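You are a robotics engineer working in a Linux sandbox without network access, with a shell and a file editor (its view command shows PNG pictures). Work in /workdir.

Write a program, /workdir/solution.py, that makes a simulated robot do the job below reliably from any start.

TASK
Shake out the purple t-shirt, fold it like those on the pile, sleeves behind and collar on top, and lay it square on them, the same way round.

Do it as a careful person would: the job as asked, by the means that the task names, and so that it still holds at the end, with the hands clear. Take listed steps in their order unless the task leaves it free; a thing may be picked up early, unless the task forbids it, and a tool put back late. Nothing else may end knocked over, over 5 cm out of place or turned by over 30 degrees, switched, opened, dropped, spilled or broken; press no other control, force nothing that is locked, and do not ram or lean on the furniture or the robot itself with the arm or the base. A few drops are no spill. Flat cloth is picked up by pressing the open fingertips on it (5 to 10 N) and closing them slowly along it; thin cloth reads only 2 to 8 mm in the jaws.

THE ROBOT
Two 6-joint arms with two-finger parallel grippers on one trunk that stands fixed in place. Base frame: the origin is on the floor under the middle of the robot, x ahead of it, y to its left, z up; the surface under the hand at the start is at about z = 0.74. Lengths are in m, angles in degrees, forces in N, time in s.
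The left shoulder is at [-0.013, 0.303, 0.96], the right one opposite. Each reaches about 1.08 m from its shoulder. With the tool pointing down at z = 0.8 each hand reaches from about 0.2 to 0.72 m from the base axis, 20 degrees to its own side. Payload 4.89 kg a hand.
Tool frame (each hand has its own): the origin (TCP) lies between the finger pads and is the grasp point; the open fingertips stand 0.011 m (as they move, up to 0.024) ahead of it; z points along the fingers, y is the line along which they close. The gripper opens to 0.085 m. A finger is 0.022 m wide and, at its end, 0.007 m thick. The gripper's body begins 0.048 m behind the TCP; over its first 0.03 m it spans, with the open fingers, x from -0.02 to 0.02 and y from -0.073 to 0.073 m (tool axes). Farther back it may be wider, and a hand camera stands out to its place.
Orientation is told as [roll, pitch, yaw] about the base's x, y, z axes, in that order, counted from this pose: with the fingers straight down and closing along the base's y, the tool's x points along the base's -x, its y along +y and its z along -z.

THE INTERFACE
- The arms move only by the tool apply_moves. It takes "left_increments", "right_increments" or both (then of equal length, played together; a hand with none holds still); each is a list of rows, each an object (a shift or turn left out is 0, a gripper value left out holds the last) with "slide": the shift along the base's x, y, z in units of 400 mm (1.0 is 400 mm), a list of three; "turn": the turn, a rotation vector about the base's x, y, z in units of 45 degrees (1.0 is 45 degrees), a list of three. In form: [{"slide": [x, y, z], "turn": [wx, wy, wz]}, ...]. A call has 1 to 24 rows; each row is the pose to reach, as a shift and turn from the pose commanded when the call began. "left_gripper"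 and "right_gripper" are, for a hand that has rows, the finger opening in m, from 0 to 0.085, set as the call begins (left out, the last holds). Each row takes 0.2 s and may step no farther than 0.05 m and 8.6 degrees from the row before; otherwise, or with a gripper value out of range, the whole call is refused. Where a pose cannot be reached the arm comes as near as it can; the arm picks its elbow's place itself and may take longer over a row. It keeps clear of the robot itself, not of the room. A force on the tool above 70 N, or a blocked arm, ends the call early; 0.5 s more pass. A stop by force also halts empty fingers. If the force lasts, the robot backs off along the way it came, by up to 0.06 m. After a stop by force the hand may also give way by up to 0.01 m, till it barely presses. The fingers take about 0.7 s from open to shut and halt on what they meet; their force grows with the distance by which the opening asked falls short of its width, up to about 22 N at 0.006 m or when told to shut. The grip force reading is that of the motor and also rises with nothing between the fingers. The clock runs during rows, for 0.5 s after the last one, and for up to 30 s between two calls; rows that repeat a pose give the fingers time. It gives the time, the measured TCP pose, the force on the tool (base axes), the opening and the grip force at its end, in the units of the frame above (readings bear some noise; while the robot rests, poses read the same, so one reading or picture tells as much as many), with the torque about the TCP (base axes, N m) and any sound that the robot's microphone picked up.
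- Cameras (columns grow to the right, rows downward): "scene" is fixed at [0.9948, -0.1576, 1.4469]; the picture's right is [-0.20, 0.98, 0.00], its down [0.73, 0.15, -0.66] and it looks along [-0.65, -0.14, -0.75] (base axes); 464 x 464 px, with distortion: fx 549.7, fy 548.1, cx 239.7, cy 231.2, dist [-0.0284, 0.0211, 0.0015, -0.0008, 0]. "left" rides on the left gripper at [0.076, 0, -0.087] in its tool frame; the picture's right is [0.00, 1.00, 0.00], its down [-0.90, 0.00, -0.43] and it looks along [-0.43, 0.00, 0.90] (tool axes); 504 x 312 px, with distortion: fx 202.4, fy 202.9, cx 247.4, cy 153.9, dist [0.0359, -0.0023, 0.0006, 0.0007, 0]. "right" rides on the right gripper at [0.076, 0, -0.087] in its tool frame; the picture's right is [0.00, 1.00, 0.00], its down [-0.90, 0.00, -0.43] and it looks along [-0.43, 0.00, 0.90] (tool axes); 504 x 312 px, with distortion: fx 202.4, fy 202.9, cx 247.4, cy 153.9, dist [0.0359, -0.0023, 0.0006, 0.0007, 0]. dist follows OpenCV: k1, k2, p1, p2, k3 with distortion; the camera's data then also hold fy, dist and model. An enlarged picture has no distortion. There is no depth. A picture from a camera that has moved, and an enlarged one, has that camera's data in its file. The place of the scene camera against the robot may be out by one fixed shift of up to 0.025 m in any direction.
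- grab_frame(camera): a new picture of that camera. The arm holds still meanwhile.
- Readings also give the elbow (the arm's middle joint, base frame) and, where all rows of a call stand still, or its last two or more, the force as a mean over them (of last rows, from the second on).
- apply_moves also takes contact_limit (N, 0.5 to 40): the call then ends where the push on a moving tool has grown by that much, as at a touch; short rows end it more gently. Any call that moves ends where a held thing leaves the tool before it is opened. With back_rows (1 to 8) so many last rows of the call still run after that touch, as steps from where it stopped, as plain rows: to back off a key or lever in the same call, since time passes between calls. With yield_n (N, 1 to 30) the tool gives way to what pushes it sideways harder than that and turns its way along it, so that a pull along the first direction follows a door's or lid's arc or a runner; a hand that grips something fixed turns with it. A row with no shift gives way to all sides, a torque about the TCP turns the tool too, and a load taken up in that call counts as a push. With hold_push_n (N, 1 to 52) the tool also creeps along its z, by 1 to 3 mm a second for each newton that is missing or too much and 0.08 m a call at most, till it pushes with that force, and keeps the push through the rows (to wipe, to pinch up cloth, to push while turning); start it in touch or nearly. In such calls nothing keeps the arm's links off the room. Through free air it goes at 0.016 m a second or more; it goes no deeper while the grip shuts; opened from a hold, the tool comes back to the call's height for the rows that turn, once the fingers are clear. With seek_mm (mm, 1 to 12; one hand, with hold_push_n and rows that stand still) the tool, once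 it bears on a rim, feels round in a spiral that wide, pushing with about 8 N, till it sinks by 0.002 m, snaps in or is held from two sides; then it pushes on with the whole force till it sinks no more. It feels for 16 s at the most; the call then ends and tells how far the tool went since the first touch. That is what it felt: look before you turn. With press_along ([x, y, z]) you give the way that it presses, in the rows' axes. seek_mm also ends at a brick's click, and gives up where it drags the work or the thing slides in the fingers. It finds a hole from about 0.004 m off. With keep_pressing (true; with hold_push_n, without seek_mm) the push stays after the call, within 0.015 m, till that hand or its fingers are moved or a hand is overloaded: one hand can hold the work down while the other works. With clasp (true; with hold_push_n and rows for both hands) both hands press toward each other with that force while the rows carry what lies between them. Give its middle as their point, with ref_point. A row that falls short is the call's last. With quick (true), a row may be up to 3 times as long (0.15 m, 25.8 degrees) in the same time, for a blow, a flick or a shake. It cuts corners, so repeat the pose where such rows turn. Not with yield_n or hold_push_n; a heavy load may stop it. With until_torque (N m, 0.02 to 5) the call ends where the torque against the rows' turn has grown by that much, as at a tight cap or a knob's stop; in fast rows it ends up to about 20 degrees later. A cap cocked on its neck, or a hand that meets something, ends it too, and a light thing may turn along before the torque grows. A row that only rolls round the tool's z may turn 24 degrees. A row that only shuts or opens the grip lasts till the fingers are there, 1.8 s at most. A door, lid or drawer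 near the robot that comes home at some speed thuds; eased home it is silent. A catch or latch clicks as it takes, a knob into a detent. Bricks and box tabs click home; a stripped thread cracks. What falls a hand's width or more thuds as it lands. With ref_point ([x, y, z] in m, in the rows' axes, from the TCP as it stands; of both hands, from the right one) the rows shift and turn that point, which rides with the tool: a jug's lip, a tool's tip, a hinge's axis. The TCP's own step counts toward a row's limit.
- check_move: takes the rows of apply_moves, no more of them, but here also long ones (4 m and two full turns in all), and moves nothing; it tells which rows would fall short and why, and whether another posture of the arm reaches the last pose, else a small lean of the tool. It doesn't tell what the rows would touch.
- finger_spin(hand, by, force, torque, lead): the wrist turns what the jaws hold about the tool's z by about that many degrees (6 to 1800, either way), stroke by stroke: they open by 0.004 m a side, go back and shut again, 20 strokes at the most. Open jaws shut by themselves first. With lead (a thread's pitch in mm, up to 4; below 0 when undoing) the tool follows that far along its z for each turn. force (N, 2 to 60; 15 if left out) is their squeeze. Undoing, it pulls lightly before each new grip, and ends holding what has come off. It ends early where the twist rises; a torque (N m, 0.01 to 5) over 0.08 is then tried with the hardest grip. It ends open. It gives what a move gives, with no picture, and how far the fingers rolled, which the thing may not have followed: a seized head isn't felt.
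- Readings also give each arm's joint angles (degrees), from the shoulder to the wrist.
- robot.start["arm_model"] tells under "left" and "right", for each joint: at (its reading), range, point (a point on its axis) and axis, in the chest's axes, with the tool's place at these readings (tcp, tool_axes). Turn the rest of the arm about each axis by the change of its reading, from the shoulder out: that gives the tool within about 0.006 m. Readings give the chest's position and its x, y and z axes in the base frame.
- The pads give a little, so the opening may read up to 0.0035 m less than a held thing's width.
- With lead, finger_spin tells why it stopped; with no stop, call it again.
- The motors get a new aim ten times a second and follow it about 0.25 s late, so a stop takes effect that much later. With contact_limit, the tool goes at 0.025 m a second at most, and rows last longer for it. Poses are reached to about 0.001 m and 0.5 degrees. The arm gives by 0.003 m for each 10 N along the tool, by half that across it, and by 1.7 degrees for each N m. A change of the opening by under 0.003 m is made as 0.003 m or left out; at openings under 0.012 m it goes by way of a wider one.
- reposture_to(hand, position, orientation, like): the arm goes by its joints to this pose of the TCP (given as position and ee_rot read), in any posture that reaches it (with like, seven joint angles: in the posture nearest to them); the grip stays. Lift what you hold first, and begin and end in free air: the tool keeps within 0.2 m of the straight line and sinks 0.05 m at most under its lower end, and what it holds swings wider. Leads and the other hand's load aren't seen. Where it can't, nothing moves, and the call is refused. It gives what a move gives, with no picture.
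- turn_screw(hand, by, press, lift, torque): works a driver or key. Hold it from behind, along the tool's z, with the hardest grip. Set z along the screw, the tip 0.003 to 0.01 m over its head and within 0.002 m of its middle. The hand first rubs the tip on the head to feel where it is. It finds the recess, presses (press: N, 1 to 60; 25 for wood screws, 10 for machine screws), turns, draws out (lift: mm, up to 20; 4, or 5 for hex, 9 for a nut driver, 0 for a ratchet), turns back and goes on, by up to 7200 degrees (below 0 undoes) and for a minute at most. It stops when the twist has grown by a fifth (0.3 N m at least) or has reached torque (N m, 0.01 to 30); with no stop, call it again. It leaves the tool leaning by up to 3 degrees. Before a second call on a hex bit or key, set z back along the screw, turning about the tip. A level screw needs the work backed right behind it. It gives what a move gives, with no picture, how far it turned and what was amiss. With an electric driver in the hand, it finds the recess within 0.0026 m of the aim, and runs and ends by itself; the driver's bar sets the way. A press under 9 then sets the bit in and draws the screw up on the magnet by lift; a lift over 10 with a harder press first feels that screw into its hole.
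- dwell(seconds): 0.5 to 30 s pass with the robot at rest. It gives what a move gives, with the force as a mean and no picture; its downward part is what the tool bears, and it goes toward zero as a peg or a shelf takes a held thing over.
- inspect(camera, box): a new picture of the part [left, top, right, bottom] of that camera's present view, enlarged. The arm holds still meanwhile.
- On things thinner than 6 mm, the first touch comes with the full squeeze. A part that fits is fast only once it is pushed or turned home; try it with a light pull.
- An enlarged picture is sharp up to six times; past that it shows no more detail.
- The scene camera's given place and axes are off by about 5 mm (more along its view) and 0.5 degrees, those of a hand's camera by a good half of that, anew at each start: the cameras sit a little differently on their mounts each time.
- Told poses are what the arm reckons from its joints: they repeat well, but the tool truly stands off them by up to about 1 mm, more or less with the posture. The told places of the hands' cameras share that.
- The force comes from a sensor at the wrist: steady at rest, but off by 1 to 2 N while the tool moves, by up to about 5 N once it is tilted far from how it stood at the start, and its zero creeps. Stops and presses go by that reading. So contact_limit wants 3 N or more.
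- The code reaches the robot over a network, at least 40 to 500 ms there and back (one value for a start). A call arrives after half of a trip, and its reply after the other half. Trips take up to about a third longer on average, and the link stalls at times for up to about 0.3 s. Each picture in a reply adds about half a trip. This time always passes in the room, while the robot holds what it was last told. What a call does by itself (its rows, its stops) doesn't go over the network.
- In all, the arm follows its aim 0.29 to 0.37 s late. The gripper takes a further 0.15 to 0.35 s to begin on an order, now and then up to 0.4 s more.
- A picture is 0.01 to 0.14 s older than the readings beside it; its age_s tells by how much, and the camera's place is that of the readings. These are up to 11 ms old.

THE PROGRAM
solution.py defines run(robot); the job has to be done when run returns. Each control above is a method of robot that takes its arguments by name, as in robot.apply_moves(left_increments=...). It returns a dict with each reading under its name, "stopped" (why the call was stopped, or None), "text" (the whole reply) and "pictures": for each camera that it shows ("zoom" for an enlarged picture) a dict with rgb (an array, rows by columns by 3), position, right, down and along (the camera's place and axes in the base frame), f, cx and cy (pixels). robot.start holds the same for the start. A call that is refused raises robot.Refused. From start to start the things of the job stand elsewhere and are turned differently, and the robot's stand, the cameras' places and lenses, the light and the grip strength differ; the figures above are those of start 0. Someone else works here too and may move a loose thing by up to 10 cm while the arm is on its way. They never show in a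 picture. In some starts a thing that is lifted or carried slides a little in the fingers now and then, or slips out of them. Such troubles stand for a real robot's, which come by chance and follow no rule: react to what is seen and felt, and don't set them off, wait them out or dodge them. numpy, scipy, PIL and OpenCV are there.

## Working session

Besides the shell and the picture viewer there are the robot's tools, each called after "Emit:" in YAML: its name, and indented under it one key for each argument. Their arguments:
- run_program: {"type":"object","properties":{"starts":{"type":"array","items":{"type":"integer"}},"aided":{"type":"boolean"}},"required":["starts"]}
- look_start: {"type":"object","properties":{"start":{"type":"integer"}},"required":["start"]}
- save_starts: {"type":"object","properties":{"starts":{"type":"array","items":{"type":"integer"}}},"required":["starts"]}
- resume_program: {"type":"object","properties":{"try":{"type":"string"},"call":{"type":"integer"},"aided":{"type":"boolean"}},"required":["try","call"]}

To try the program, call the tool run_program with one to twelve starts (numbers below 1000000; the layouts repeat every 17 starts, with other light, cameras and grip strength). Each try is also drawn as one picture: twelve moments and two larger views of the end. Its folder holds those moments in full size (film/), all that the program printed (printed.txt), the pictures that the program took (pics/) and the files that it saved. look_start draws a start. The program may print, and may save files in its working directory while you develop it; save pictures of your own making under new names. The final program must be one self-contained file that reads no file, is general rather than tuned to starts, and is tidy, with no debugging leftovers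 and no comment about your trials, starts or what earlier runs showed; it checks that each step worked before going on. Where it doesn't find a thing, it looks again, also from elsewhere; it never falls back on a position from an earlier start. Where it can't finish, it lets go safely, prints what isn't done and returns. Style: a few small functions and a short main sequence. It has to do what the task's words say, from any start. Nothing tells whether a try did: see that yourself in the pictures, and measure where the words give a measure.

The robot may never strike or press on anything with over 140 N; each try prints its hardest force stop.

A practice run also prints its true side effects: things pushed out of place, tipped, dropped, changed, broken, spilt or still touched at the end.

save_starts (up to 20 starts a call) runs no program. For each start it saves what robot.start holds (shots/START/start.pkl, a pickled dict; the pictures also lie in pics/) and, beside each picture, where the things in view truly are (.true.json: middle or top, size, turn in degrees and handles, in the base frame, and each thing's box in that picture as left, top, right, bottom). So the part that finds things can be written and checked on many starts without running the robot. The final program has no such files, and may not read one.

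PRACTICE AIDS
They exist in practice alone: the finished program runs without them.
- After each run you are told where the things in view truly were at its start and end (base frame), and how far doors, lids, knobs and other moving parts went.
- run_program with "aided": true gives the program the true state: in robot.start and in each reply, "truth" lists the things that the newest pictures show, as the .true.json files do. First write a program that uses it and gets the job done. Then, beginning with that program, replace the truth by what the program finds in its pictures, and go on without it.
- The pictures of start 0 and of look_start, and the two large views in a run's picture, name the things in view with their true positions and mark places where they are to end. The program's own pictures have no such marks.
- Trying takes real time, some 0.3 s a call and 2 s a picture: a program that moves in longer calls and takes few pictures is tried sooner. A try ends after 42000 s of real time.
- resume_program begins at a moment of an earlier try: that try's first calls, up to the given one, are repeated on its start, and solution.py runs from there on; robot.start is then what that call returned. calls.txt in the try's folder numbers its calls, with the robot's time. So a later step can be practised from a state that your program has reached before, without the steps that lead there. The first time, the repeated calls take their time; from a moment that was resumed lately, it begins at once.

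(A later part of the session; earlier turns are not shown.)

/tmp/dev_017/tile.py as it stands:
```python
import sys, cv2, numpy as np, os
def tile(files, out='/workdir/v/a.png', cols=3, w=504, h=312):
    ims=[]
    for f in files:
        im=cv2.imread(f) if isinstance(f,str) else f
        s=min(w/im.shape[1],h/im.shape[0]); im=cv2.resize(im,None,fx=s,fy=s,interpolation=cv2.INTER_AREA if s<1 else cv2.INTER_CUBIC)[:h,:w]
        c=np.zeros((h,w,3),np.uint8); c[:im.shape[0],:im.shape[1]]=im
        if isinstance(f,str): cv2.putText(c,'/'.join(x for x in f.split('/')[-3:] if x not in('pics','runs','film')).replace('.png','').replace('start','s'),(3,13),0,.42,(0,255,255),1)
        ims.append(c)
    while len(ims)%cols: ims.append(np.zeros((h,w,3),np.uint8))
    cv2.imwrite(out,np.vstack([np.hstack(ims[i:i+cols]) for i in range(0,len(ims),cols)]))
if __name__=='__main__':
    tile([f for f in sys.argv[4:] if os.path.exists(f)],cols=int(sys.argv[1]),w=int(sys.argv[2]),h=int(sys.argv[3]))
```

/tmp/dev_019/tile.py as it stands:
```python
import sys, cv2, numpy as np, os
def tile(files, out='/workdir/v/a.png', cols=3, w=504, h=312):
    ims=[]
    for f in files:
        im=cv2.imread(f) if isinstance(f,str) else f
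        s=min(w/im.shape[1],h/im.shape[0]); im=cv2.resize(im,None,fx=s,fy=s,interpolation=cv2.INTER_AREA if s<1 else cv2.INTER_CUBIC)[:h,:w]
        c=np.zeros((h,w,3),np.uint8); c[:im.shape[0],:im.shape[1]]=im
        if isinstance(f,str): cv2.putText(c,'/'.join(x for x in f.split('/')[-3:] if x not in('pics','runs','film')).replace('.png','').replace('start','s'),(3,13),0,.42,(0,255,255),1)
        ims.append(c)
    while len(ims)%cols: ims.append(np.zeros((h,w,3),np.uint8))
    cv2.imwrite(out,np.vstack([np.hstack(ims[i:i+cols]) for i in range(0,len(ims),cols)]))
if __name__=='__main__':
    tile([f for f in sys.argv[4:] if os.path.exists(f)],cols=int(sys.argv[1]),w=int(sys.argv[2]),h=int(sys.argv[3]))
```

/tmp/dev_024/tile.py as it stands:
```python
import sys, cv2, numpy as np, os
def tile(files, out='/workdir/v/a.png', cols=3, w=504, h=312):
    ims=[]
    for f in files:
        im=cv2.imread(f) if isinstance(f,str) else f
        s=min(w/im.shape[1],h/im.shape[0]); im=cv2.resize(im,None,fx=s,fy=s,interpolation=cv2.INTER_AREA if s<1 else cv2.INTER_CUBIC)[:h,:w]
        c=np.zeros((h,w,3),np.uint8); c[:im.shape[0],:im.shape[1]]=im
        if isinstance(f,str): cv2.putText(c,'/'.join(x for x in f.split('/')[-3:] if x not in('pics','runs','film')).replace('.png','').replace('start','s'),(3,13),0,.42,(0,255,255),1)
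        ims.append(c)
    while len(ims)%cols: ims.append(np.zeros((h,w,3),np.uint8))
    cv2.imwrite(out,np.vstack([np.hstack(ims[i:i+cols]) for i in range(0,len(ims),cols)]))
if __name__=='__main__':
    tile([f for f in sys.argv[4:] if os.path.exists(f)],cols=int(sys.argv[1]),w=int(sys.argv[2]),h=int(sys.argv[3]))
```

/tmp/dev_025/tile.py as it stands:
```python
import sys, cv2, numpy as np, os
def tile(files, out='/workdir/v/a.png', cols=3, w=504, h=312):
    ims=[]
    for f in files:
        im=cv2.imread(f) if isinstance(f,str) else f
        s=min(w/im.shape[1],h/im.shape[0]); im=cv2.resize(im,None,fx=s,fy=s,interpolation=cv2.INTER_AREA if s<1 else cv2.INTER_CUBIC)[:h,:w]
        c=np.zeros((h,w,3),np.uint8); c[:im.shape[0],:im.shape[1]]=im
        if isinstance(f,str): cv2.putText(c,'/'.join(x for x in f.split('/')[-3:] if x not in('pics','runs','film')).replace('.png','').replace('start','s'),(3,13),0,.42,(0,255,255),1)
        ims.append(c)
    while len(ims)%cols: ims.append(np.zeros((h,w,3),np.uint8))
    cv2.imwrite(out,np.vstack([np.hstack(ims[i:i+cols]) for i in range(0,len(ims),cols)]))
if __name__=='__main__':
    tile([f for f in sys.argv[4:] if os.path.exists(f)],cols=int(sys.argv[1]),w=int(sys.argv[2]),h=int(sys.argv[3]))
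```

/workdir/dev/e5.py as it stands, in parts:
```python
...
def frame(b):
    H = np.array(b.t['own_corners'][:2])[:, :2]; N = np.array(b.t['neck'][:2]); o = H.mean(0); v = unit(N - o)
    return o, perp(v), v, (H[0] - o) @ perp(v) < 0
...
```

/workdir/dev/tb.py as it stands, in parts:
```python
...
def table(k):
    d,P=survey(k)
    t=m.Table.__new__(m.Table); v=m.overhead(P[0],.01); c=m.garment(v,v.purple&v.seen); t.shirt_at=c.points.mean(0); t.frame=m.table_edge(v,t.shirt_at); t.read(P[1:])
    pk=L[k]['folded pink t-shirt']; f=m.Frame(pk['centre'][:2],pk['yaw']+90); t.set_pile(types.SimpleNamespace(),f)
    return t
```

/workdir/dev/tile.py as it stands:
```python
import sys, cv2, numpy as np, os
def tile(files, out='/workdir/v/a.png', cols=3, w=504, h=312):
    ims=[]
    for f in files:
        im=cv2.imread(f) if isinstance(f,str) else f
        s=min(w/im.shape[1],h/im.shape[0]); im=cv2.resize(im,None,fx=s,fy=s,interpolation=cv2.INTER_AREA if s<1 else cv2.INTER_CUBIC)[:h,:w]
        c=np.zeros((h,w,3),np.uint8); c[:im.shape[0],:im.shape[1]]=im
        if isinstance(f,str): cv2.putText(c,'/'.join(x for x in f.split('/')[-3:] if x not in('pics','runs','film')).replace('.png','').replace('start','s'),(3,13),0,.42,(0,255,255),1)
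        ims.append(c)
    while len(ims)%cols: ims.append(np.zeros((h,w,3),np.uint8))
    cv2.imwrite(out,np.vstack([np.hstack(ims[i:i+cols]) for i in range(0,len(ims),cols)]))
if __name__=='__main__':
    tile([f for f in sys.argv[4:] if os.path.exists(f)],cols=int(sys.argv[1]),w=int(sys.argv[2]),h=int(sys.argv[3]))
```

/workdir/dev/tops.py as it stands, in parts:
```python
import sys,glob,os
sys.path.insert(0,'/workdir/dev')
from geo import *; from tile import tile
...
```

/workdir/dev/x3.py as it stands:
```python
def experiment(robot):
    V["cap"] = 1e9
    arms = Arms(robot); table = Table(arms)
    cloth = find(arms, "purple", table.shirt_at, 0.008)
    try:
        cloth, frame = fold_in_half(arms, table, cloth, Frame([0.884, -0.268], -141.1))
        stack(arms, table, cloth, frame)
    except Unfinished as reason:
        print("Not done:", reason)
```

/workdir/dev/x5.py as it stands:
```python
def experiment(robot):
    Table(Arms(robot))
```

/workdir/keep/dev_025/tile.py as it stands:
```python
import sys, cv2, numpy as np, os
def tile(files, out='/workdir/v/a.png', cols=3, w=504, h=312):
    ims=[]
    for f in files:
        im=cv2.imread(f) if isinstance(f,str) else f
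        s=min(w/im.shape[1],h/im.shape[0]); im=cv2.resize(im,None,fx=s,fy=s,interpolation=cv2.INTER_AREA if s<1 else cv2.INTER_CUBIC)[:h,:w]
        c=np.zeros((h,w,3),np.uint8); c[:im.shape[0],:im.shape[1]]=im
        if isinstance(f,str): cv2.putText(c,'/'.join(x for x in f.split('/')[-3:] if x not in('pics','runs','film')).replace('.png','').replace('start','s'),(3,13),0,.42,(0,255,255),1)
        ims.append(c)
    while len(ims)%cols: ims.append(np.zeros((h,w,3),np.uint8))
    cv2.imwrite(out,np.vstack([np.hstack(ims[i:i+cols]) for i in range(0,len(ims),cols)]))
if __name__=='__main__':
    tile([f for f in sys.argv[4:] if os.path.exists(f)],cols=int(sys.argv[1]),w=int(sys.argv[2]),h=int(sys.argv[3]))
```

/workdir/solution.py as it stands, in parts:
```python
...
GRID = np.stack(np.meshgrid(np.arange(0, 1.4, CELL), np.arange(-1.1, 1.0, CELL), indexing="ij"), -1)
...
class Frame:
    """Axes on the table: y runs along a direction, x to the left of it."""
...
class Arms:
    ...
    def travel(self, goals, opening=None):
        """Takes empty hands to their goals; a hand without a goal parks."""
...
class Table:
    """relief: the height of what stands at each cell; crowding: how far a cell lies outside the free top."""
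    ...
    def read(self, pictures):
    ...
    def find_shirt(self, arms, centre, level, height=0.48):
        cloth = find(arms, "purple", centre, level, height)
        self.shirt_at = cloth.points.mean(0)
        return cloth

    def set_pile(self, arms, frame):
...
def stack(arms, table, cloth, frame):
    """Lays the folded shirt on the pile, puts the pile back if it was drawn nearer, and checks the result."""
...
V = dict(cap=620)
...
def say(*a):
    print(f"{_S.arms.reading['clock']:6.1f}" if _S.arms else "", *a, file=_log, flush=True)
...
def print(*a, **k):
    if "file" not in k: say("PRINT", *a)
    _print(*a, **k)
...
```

View /workdir/v/a.png

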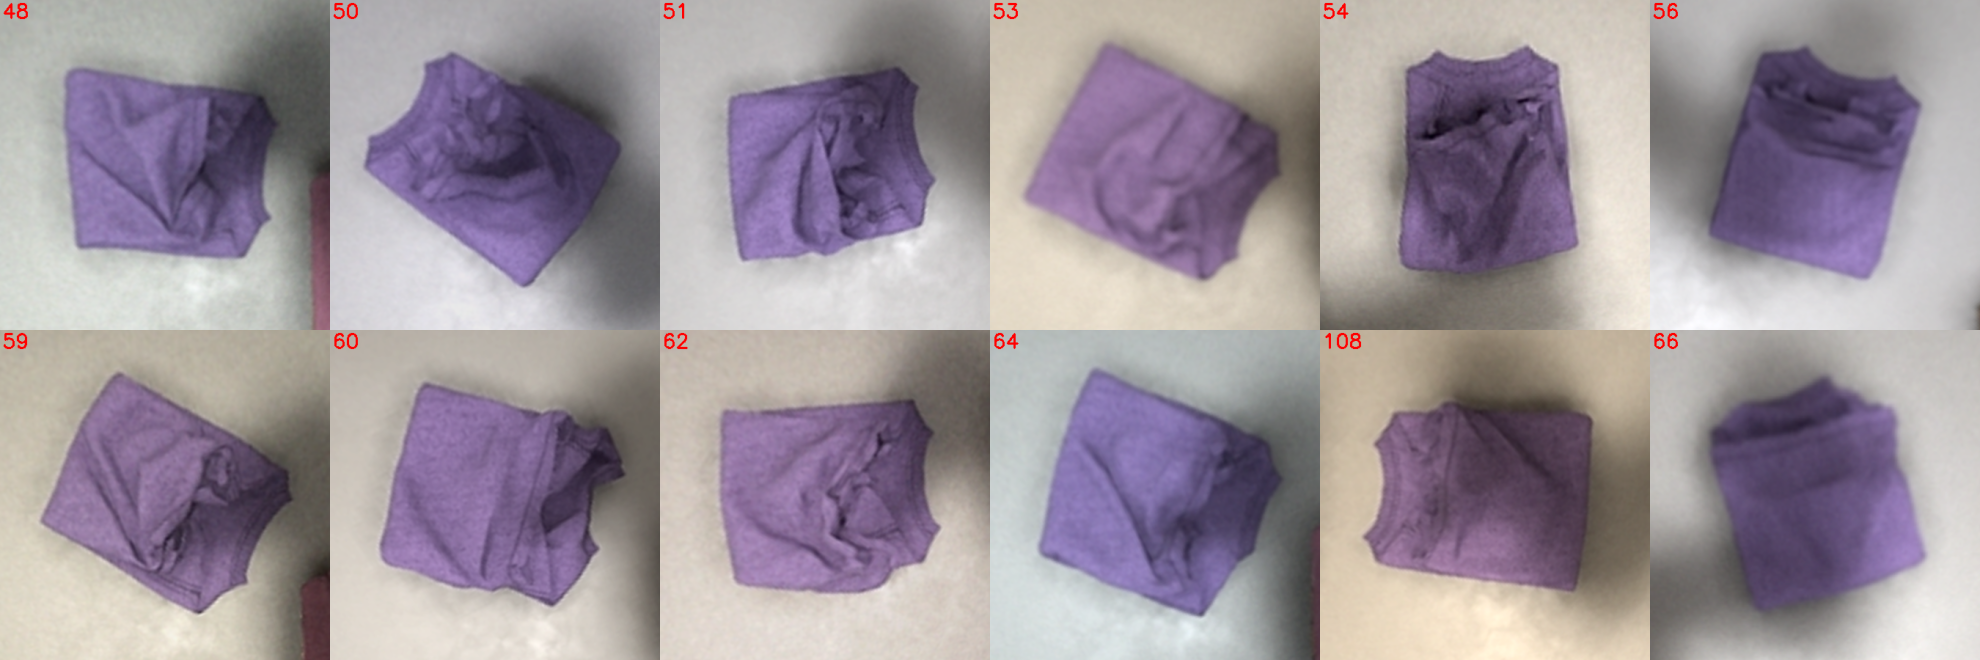

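```bash
cd /workdir; cat > dev/mkx.py <<'E'
"""build a resume experiment: cases keyed by clock"""
import sys; sys.path.insert(0,'/workdir/dev')
import os,pickle,zlib,base64,b
def case(k):
    f=f'/workdir/keep/case{k}.txt'
    if not os.path.exists(f):
        b.build(); import tb; t=tb.table(k)
        open(f,'w').write(base64.b64encode(zlib.compress(pickle.dumps((t.fixed.astype('f4').tobytes(),t.top.tobytes(),t.frame.origin.tolist(),t.frame.angle,t.pile.origin.tolist(),t.pile.angle)))).decode())
    return open(f).read()
def build(cases,body):
    src='\nimport pickle, zlib, base64\nCASES = '+repr({c:(case(k),*r) for c,(k,*r) in cases.items()})+'''
def experiment(robot):
    V["cap"] = 1e9
    blob, where, turn, var = CASES[min(CASES, key=lambda c: abs(c - robot.start["clock"]))]; globals().update(var); say(var)
    arms = Arms(robot); table = Table.__new__(Table); fixed, top, o, a, po, pa = pickle.loads(zlib.decompress(base64.b64decode(blob)))
    table.fixed = np.frombuffer(fixed, "f4").reshape(GRID.shape[:2]).astype(float); table.top = np.frombuffer(top, bool).reshape(GRID.shape[:2]); table.frame = Frame(o, a)
    table.set_pile(arms, Frame(po, pa)); frame = Frame(where, turn)
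    try:
'''+''.join('        '+l+'\n' for l in body.strip().split('\n'))+'''    except Unfinished as reason:
        print("Not done:", reason)
    arms.travel({}, opening=0.085)
'''
    open('/workdir/dev/xx.py','w').write(src); b.build({},['xx.py'])
E
cat > dev/x6.py <<'E'
import mkx
mkx.build({276.3:(0,[.681,-.449],-144,{}),240.1:(6,[.764,-.271],52,{}),249.4:(3,[.775,.151],-28,{}),224.2:(16,[.793,-.248],40,{})},'''
_S.tag = "half"; stack(arms, table, table.find_shirt(arms, frame.origin, 0.014), frame)
''')
E
cd dev; python3 x6.py; ls -la ../solution.py; python3 -c "compile(open('/workdir/solution.py').read(),'s','exec')"
```

```text
[]
[]
[]
[]
[]
-rw-r--r-- 1 agent agent 147585 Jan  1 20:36 ../solution.py
```

Emit:
resume_program:
  try: "029_start51"
  call: 110
  aided: true

```text
start 51: the program ran to its end; ended at 360 s after 36 calls; force stops 0; side effects: none; picture: runs/030_start51/film.png
truly, at the start (base frame, m): purple t-shirt middle [0.731, -0.352, 0.775], its own corners (two of the hem, then the upper outer ends) [[0.767, -0.326, 0.741], [0.746, -0.375, 0.742], [0.656, -0.44, 0.741], [0.718, -0.283, 0.741]], the middle of its top edge [0.71, -0.372, 0.796], 18% lying open; folded pink t-shirt middle [0.453, -0.656, 0.771], turned -153.0 degrees; folded yellow t-shirt middle [0.45, -0.659, 0.75], turned -154.0 degrees
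truly, at the end (base frame, m): purple t-shirt middle [0.462, -0.651, 0.8], its own corners (two of the hem, then the upper outer ends) [[0.562, -0.665, 0.784], [0.427, -0.728, 0.787], [0.435, -0.684, 0.814], [0.512, -0.651, 0.794]], the middle of its top edge [0.489, -0.765, 0.783], 29% lying open; folded pink t-shirt middle [0.46, -0.655, 0.771], turned -156.0 degrees; folded yellow t-shirt middle [0.459, -0.656, 0.75], turned -156.0 degrees
```

Emit:
resume_program:
  try: "029_start108"
  call: 97
  aided: true

```text
start 108: the program ran to its end; ended at 350 s after 29 calls; force stops 0; side effects: none; picture: runs/031_start108/film.png
truly, at the start (base frame, m): purple t-shirt middle [0.696, -0.25, 0.772], its own corners (two of the hem, then the upper outer ends) [[0.636, -0.199, 0.741], [0.693, -0.243, 0.741], [0.661, -0.354, 0.741], [0.711, -0.158, 0.741]], the middle of its top edge [0.739, -0.327, 0.745], 20% lying open; folded pink t-shirt middle [0.38, -0.522, 0.771], turned -121.0 degrees; folded yellow t-shirt middle [0.384, -0.524, 0.75], turned -122.0 degrees
truly, at the end (base frame, m): purple t-shirt middle [0.388, -0.532, 0.799], its own corners (two of the hem, then the upper outer ends) [[0.457, -0.526, 0.802], [0.38, -0.633, 0.789], [0.384, -0.589, 0.785], [0.435, -0.552, 0.785]], the middle of its top edge [0.464, -0.538, 0.784], 27% lying open; folded pink t-shirt middle [0.38, -0.522, 0.771], turned -121.0 degrees; folded yellow t-shirt middle [0.384, -0.524, 0.75], turned -122.0 degrees
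```

```bash
cd /workdir; cat > dev/wx.py <<'E'
"""close-ups of some tries: wx.py COLS W folders..."""
import sys,glob; sys.path.insert(0,'/workdir/dev')
from tile import *
cols=int(sys.argv[1]); w=int(sys.argv[2]); rows=[]
for d in sys.argv[3:]:
    fs=sorted(glob.glob(f'/workdir/runs/{d}*/w[0-9]*.png'))[-cols:]
    for f in fs:
        im=cv2.imread(f); im=np.clip(im*(215/max(60,np.percentile(im,90))),0,255).astype(np.uint8); cv2.putText(im,d.replace('start','')+' '+os.path.basename(f)[1:-4],(3,24),0,.8,(0,0,255),2)
        if 'placed' in f:
            for x in range(-118,119,12):
                for y in (-153,133): cv2.circle(im,(225+x,225+y),1,(0,255,0),-1)
            for y in range(-153,134,12):
                for x in (-118,118): cv2.circle(im,(225+x,225+y),1,(0,255,0),-1)
        rows.append(im)
    rows+=[np.zeros((w,w,3),np.uint8)]*(-len(fs)%cols)
tile(rows,cols=cols*max(1,2000//(w*cols)),w=w,h=w)
E
for d in 030_start51 031_start108; do sed "s/{'centre.*//" runs/$d/log.txt | cut -c1-230; done; python3 dev/wx.py 3 450 030 031
```

```text
 {'cap': 620}
 {}
 276.3   pile [0.453, -0.656] -63.0
 277.9   see purple 1 call 2 [0.681, -0.448] area 0.037 emblem 0 whole True 
 280.1   see pink 1 call 4 [0.455, -0.65] area 0.0372 emblem 53 whole True 
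 280.1   rect [0.455, -0.649] -63.3 [0.178, 0.21] extent [[-0.091, -0.107], [0.093, 0.112]]
 280.1   pile [0.455, -0.649] -63.3
 280.1 lay_on_pile call 4
 280.1   rect [0.681, -0.449] -143.0 [0.18, 0.208] extent [[-0.097, -0.107], [0.091, 0.112]]
 280.1   delivery
 280.1   plan [[0.681, -0.449]] (725, [([0.441, -0.488], -63)]) cpu 8.5
 280.1       right closing -143 askew 0 from [0.79, -0.452, 0.0, 0.0, 0.0, 127.0] to [0.353, -0.464, 0.067, -6.075, 32.986, 26.658] leans [0, 0, 0, 0, 0, 0, 0, 8, 15, 24, 24, 34]
 280.1       left closing -143 askew 0 from [0.708, -0.343, 0.0, -13.541, 17.969, -53.0] to [0.475, -0.403, 0.067, -0.085, 37.5, -153.342] leans [22, 22, 30, 30, 30, 38, 47, 53, 38, 34, 34, 38]
 280.1 push_pile call 4
 280.1   push ('right', 4, [0.344, -0.713, 0.007, -22.5, -7.5, -42.438], [0.421, -0.674, 0.007, -22.5, -7.5, -42.438])
 294.0   pile [0.508, -0.622] -63.3
 295.7   push ('right', 4, [0.578, -0.761, 0.007, 7.5, -22.5, -32.075], [0.499, -0.603, 0.007, 7.5, -22.5, -32.075])
 303.1   pile [0.441, -0.488] -63.3
 306.7   see pink 1 call 14 [0.447, -0.485] area 0.037 emblem 50 whole True 
 306.7   rect [0.446, -0.483] -60.9 [0.178, 0.209] extent [[-0.091, -0.107], [0.094, 0.113]]
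 306.7   pile [0.446, -0.483] -60.9
 306.7   plan [[0.79, -0.452], [0.708, -0.343]] (215, [([0.446, -0.483], -61)]) cpu 1.0
 306.7       right closing -143 askew 0 from [0.79, -0.452, 0.0, 0.0, 0.0, 127.0] to [0.358, -0.464, 0.067, -6.075, 32.986, 29.148] leans [0, 0, 0, 0, 0, 0, 0, 8, 15, 22, 24, 34]
 306.7       left closing -143 askew 0 from [0.708, -0.343, 0.0, -13.541, 17.969, -53.0] to [0.476, -0.398, 0.067, -0.085, 37.5, -150.852] leans [22, 22, 30, 30, 30, 38, 46, 53, 38, 31, 34, 38]
 317.3   pinch True ('right', 0.0068, [-0.018, -0.014, 0.008], [3.2, 2.7, 11.8]) ('left', 0.0084, [-0.018, -0.015, 0.011], [2.7, 0.6, 11.7])
 327.0   release ('right', 0.0061, [0.0, 0.0, 0.001]) ('left', 0.0076, [-0.0, -0.0, 0.0])
 337.7   see purple 2 call 25 [0.455, -0.49] area 0.0408 emblem 42 whole True 
 337.7   rect [0.455, -0.488] -59.9 [0.199, 0.211] extent [[-0.103, -0.109], [0.106, 0.114]]
 337.7   faults {'of anothe': 0.66, 'off the p': 0.62, 'askew': 0.12, 'ragged': 0.44, 'not showi': 0.65} edges [[-0.093, -0.097], [0.106, 0.114]] pile [0.178, 0.209]
 337.7 push_pile call 25
 337.7   push ('right', 3, [0.378, -0.362, 0.007, -15.0, 22.5, 6.145], [0.463, -0.514, 0.007, -15.0, 22.5, 6.145])
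 346.5   pile [0.519, -0.613] -60.9
 348.2   push ('right', 3, [0.634, -0.558, 0.007, 22.5, 15.0, -15.274], [0.547, -0.606, 0.007, 22.5, 15.0, -15.274])
 354.4   pile [0.455, -0.649] -60.9
 358.0   see purple 3 call 35 [0.469, -0.655] area 0.0405 emblem 43 whole True 
 358.0   rect [0.469, -0.654] -64.9 [0.198, 0.21] extent [[-0.102, -0.109], [0.106, 0.114]]
 358.0   faults {'of anothe': 0.6, 'off the p': 0.79, 'askew': 0.5, 'ragged': 0.42, 'not showi': 0.63} edges [[-0.092, -0.093], [0.109, 0.118]] pile [0.178, 0.209]
 360.2 end
 {'cap': 620}
 {}
 240.2   pile [0.38, -0.522] -31.0
 241.8   see purple 1 call 2 [0.762, -0.272] area 0.0409 emblem 0 whole True 
 244.7   see pink 1 call 4 [0.374, -0.522] area 0.0378 emblem 54 whole True 
 244.7   rect [0.373, -0.521] -29.9 [0.179, 0.211] extent [[-0.092, -0.109], [0.092, 0.113]]
 244.7   pile [0.373, -0.521] -29.9
 244.7 lay_on_pile call 4
 244.7   rect [0.764, -0.27] 53.0 [0.184, 0.225] extent [[-0.098, -0.115], [0.096, 0.121]]
 244.7   delivery
 244.7   plan [[0.764, -0.27]] None cpu 3.6
 244.7   stopover
 244.7   plan [[0.764, -0.27]] (391, [([0.608, -0.22], 255)]) cpu 25.0
 244.7       left closing 53 askew 0 from [0.652, -0.303, 0.0, -5.99, 4.514, -37.0] to [0.559, -0.135, 0.025, 12.065, 28.473, -15.381] leans [8, 8, 8, 15, 8, 8, 8, 11, 17, 24, 31, 31]
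 244.7       right closing 53 askew 0 from [0.764, -0.387, 0.0, 17.969, -13.541, 143.0] to [0.694, -0.172, 0.025, 19.531, 13.456, 164.619] leans [22, 15, 15, 8, 17, 24, 27, 27, 27, 27, 17, 24]
 285.2   pinch True ('left', 0.0077, [0.016, 0.019, 0.009], [-0.9, -2.8, 11.8]) ('right', 0.008, [0.015, 0.02, 0.01], [-2.2, -2.6, 12.2])
 293.7   release ('left', 0.007, [0.0, 0.0, -0.0]) ('right', 0.007, [-0.0, 0.0, 0.0])
 297.6    route 7 tight 0.048 cost 71
 305.5   see purple 2 call 15 [0.607, -0.215] area 0.0373 emblem 37 whole True 
 305.5   rect [0.606, -0.214] 251.6 [0.194, 0.195] extent [[-0.098, -0.102], [0.101, 0.101]]
 305.5   delivery
 305.5   plan [[0.606, -0.214]] (226, [([0.373, -0.521], -30)]) cpu 4.0
 305.5       left closing -108 askew 0 from [0.701, -0.163, 0.0, 0.0, 0.0, -198.381] to [0.363, -0.43, 0.067, -9.527, 42.682, -119.881] leans [0, 0, 8, 11, 17, 21, 32, 32, 21, 27, 40, 44]
 305.5       right closing -108 askew 0 from [0.559, -0.116, 0.0, -28.469, 9.46, -18.381] to [0.289, -0.56, 0.067, -21.33, -16.622, 60.119] leans [30, 24, 27, 21, 11, 8, 8, 8, 15, 15, 17, 27]
 305.5    route 7 tight 0.034 cost 69
 305.5    SHORT 16 right hand out of reach, approached as far as the arm can: row 24 (row 24: the arm would meet the robot's body; short by 0.021 m and 3.0 degrees)
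 316.5    SHORT 17 right hand out of reach, approached as far as the arm can: row 1 (row 1: the arm would meet the robot's body; short by 0.029 m and 4.0 degrees)
 328.4   pinch True ('left', 0.007, [-0.006, -0.023, 0.008], [0.6, 3.0, 13.5]) ('right', 0.0077, [-0.007, -0.022, 0.011], [1.1, 2.3, 12.1])
 337.9   release ('left', 0.0067, [0.0, -0.0, -0.0]) ('right', 0.007, [0.0, 0.0, 0.001])
 341.1    route 4 tight 0.095 cost 277
 348.2   see purple 3 call 28 [0.383, -0.528] area 0.04 emblem 47 whole True 
 348.2   rect [0.38, -0.531] -36.9 [0.206, 0.208] extent [[-0.11, -0.11], [0.109, 0.111]]
 348.2   faults {'of anothe': 0.89, 'off the p': 0.83, 'askew': 0.88, 'ragged': 0.92, 'not showi': 0.94} edges [[-0.111, -0.091], [0.095, 0.123]] pile [0.179, 0.211]
 350.4 end
```

View /workdir/v/a.png

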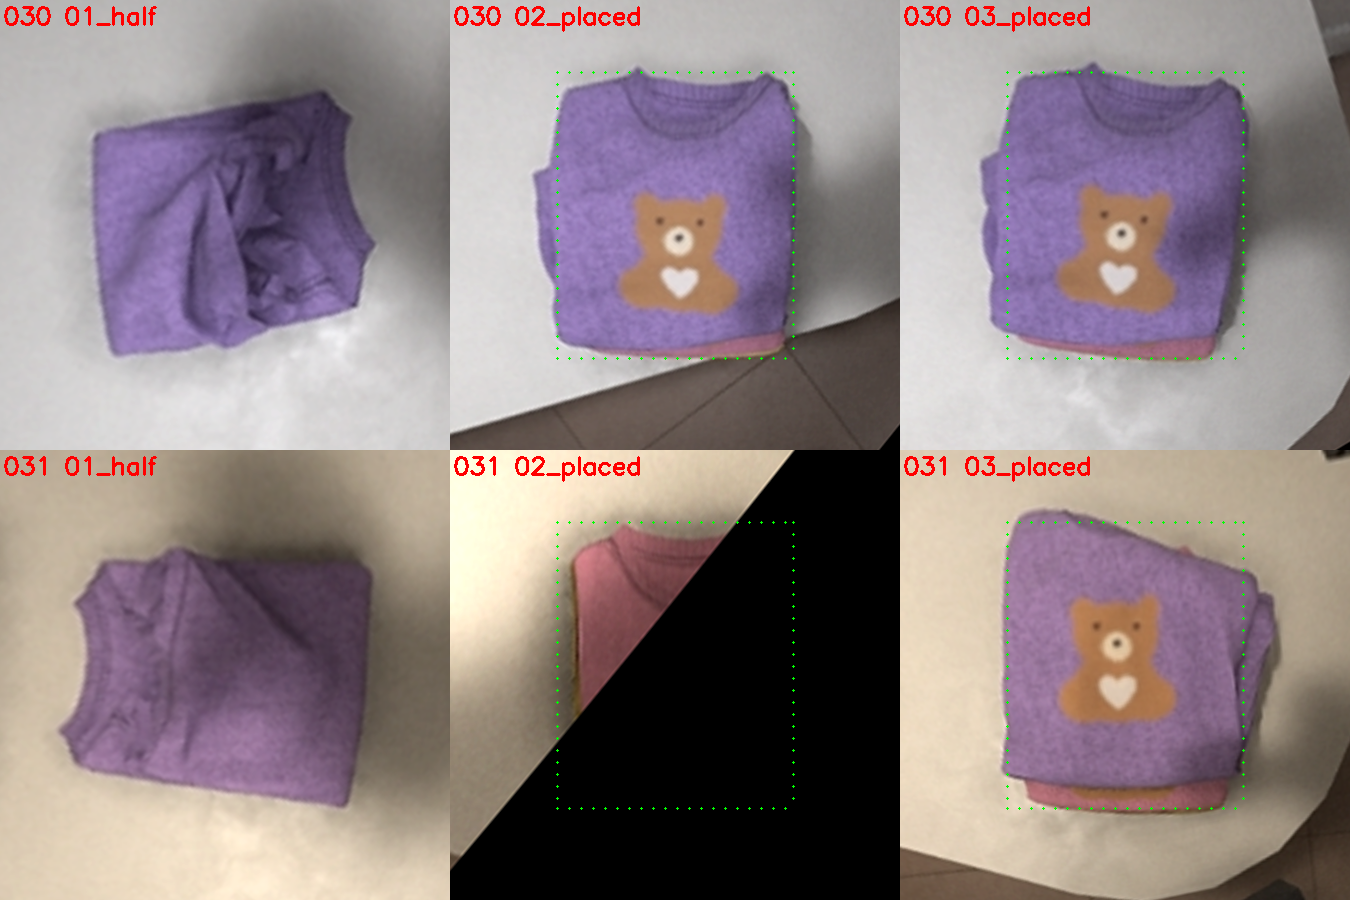

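```bash
cd /workdir; ls -la --time-style=full-iso runs/030_start51 runs/031_start108 | cut -c30-; python3 - <<'E'
import sys,glob; sys.path.insert(0,'/workdir/dev')
from tile import *
ims=[cv2.resize(cv2.imread(f)[90:350,90:350],(660,660),interpolation=cv2.INTER_CUBIC) for f in sorted(glob.glob('/workdir/runs/031_start108/v0*.png'))]
tile(ims,cols=3,w=660,h=660)
E
```

```text
 4096 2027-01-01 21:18:31.946124442 +0000 .
 4096 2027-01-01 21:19:31.598126622 +0000 ..
 3332 1970-01-01 00:00:00.000000000 +0000 calls.txt
 4096 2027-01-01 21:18:31.910124441 +0000 film
25752 1970-01-01 00:00:00.000000000 +0000 film.png
 4607 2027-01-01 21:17:53.492914071 +0000 log.txt
 4096 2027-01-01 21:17:50.408164095 +0000 pics
 6731 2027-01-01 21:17:53.492914071 +0000 poses.txt
    0 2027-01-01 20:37:33.844240154 +0000 printed.txt
47585 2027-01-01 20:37:33.475340986 +0000 solution.py
77776 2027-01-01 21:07:52.166101059 +0000 v01_half.png
85563 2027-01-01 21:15:31.582117850 +0000 v02_placed.png
76575 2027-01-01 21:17:50.686122934 +0000 v03_placed.png
63259 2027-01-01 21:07:52.186450492 +0000 w01_half.png
76839 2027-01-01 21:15:31.602117851 +0000 w02_placed.png
70060 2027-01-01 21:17:50.706122935 +0000 w03_placed.png



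4096 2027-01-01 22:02:56.002221811 +0000 .
4096 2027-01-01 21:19:31.598126622 +0000 ..
2854 1970-01-01 00:00:00.000000000 +0000 calls.txt
4096 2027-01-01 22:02:55.990221811 +0000 film
7844 1970-01-01 00:00:00.000000000 +0000 film.png
4068 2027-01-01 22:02:36.471745293 +0000 log.txt
4096 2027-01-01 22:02:34.375191388 +0000 pics
5510 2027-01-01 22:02:36.471745293 +0000 poses.txt
   0 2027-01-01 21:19:31.954028783 +0000 printed.txt
7585 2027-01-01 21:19:31.607862873 +0000 solution.py
6045 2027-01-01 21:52:40.290199307 +0000 v01_half.png
4270 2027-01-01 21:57:55.582210831 +0000 v02_placed.png
5394 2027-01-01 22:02:34.546574278 +0000 v03_placed.png
0643 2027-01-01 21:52:40.314199308 +0000 w01_half.png
8674 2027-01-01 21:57:55.599503925 +0000 w02_placed.png
9197 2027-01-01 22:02:34.570221028 +0000 w03_placed.png
```

View /workdir/v/a.png

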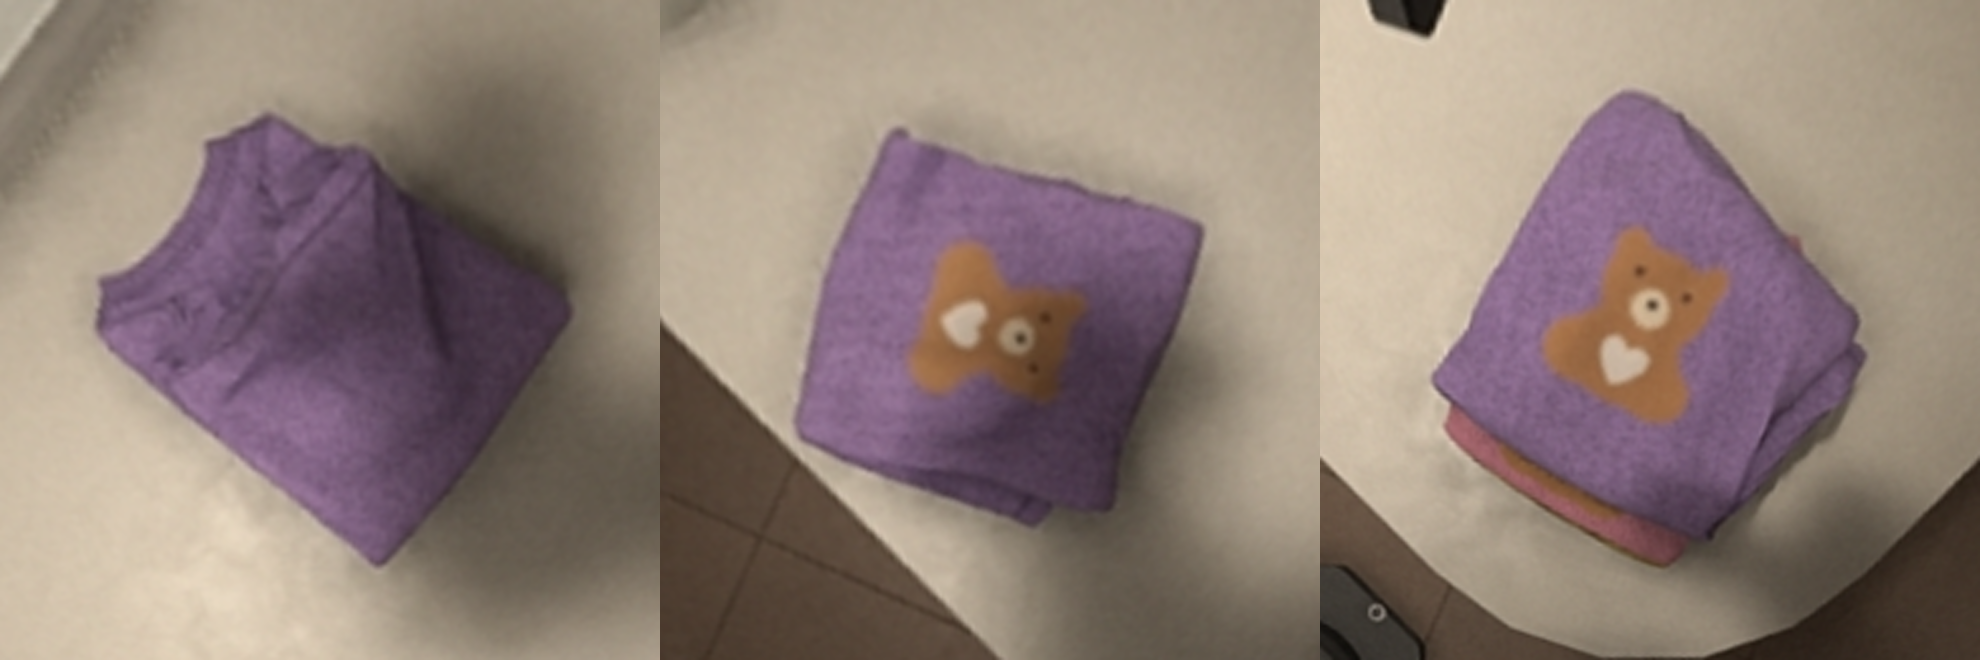

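View /workdir/runs/031_start108/film.png

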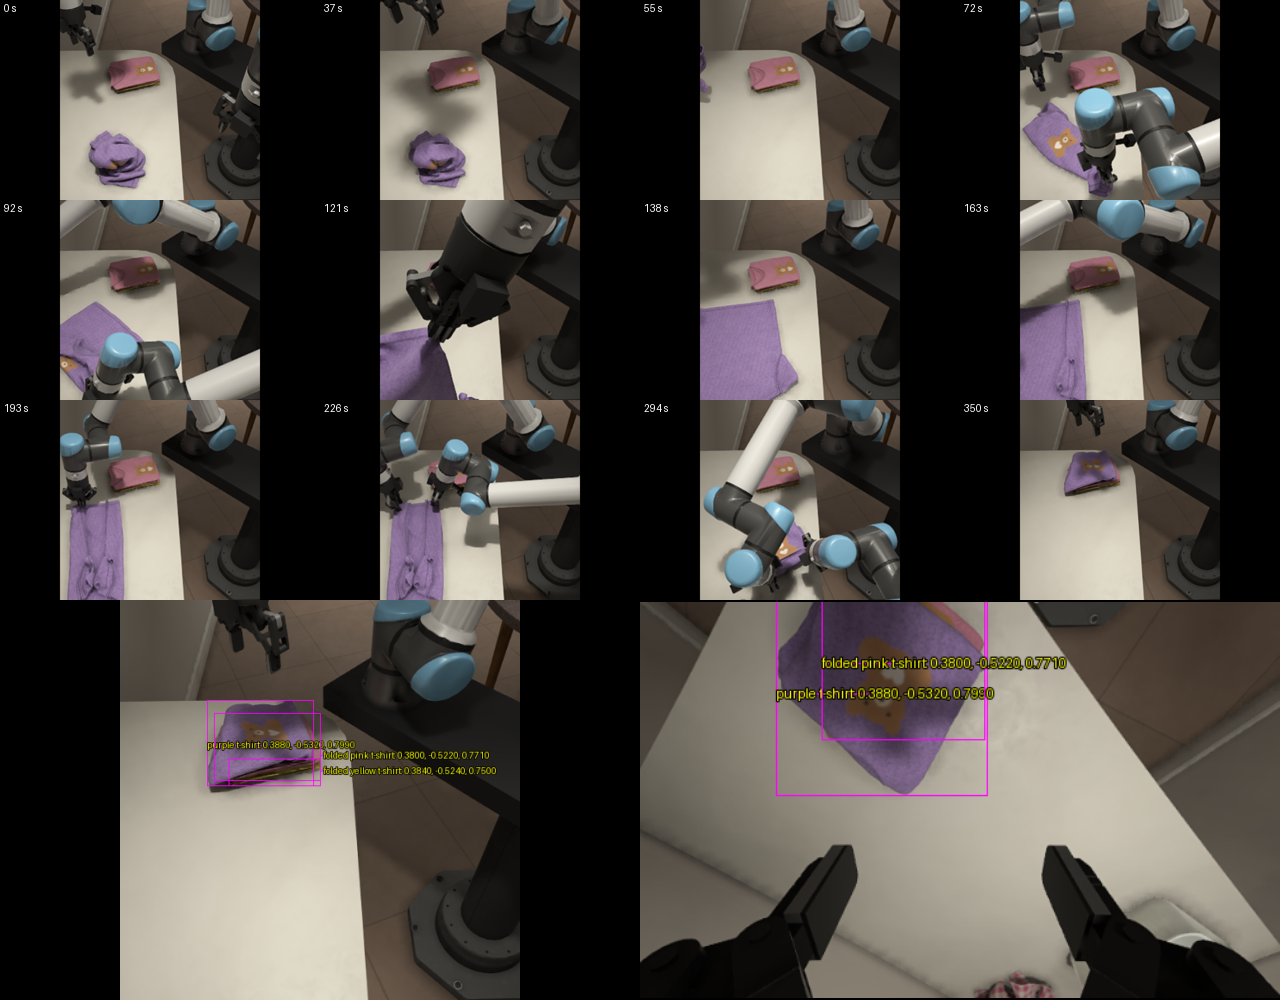

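```bash
cd /workdir; for s in 48 50 51 53 54 56 59 60 62 64 108 66; do echo -n "$s "; grep -m1 " strip " runs/029_start$s/log.txt | cut -c10-200; done; for s in 48 50 51 53 54 56 59 60 62 64 108 66; do echo "== $s"; sed "s/{'centre.*//" runs/029_start$s/log.txt | grep -A4 -m1 " strip " | grep -E "closing" | sed 's/from.*leans/leans/' | cut -c10-200; done; python3 dev/seq.py 029 250 8 48 50 51 53 54 56 | tail -1
```

```text
48 strip [0.889, -0.255] -140.9 [[-0.078, 0.076], [-0.085, 0.092], [-0.089, 0.097], [-0.09, 0.093], [-0.094, 0.089]]
50 strip [0.559, -0.431] 38.2 [[-0.081, 0.08], [-0.093, 0.087], [-0.092, 0.091], [-0.086, 0.085], [-0.083, 0.082]]
51 strip [0.899, -0.226] -134.2 [[-0.08, 0.082], [-0.093, 0.088], [-0.092, 0.088], [-0.087, 0.088], [-0.088, 0.087]]
53 strip [0.888, -0.31] -156.4 [[-0.079, 0.094], [-0.099, 0.09], [-0.098, 0.089], [-0.093, 0.092], [-0.091, 0.093]]
54 strip [0.511, 0.286] -26.9 [[-0.075, 0.072], [-0.079, 0.089], [-0.086, 0.097], [-0.085, 0.087], [-0.087, 0.081]]
56 strip [0.424, 0.089] 0.5 [[-0.087, 0.089], [-0.088, 0.09], [-0.089, 0.09], [-0.089, 0.091], [-0.092, 0.09]]
59 strip [0.908, -0.245] -142.0 [[-0.074, 0.082], [-0.088, 0.093], [-0.09, 0.096], [-0.092, 0.094], [-0.096, 0.091]]
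60 strip [0.897, -0.215] -134.5 [[-0.101, 0.103], [-0.097, 0.095], [-0.085, 0.09], [-0.089, 0.095], [-0.104, 0.091]]
62 strip [0.91, -0.225] -143.9 [[-0.081, 0.081], [-0.084, 0.085], [-0.092, 0.088], [-0.089, 0.089], [-0.089, 0.088]]
64 strip [0.884, -0.189] -134.2 [[-0.092, 0.089], [-0.095, 0.104], [-0.097, 0.108], [-0.1, 0.106], [-0.108, 0.099]]
108 strip [0.586, -0.512] 53.4 [[-0.089, 0.089], [-0.093, 0.093], [-0.09, 0.094], [-0.088, 0.09], [-0.088, 0.086]]
66 strip [0.445, 0.125] -10.8 [[-0.095, 0.094], [-0.095, 0.097], [-0.094, 0.096], [-0.089, 0.09], [-0.084, 0.088]]
== 48
    right closing -141 askew 0 leans [0, 8, 8, 15, 22, 30, 30]
    left closing -101 askew 40 leans [45, 27, 27, 27, 31, 31, 31]
== 50
    left closing 38 askew 0 leans [8, 11, 11, 17, 27, 27, 27]
    right closing 58 askew 20 leans [22, 15, 15, 17, 17, 17, 17]
== 51
    right closing -199 askew -65 leans [22, 15, 17, 17, 17, 24, 24]
    left closing -94 askew 40 leans [45, 31, 27, 27, 27, 27, 34]
== 53
    right closing -156 askew 0 leans [0, 8, 8, 15, 22, 22, 22]
    left closing -136 askew 20 leans [38, 31, 31, 24, 24, 24, 24]
== 54
    left closing -27 askew 0 leans [7, 11, 11, 17, 17, 15, 15]
    right closing -27 askew 0 leans [15, 11, 17, 24, 24, 27, 27]
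== 56
    left closing 0 askew 0 leans [0, 8, 8, 15, 22, 22, 22]
    right closing 0 askew 0 leans [8, 11, 11, 17, 17, 17, 17]
== 59
== 60
    right closing -135 askew 0 leans [0, 7, 7, 15, 22, 22, 22]
    left closing -95 askew 40 leans [38, 22, 17, 24, 30, 30, 38]
== 62
    right closing -144 askew 0 leans [8, 7, 7, 15, 22, 22, 22]
    left closing -79 askew 65 leans [38, 27, 21, 21, 21, 21, 21]
== 64
    right closing -154 askew -20 leans [7, 11, 11, 17, 24, 24, 24]
    left closing -69 askew 65 leans [38, 44, 44, 48, 48, 48, 54]
== 108
    left closing 33 askew -20 leans [22, 24, 17, 21, 27, 27, 27]
    right closing 53 askew 0 leans [8, 8, 8, 11, 17, 17, 17]
== 66
    left closing -11 askew 0 leans [0, 8, 8, 15, 22, 22, 22]
    right closing -11 askew 0 leans [8, 11, 11, 17, 24, 24, 24]
```

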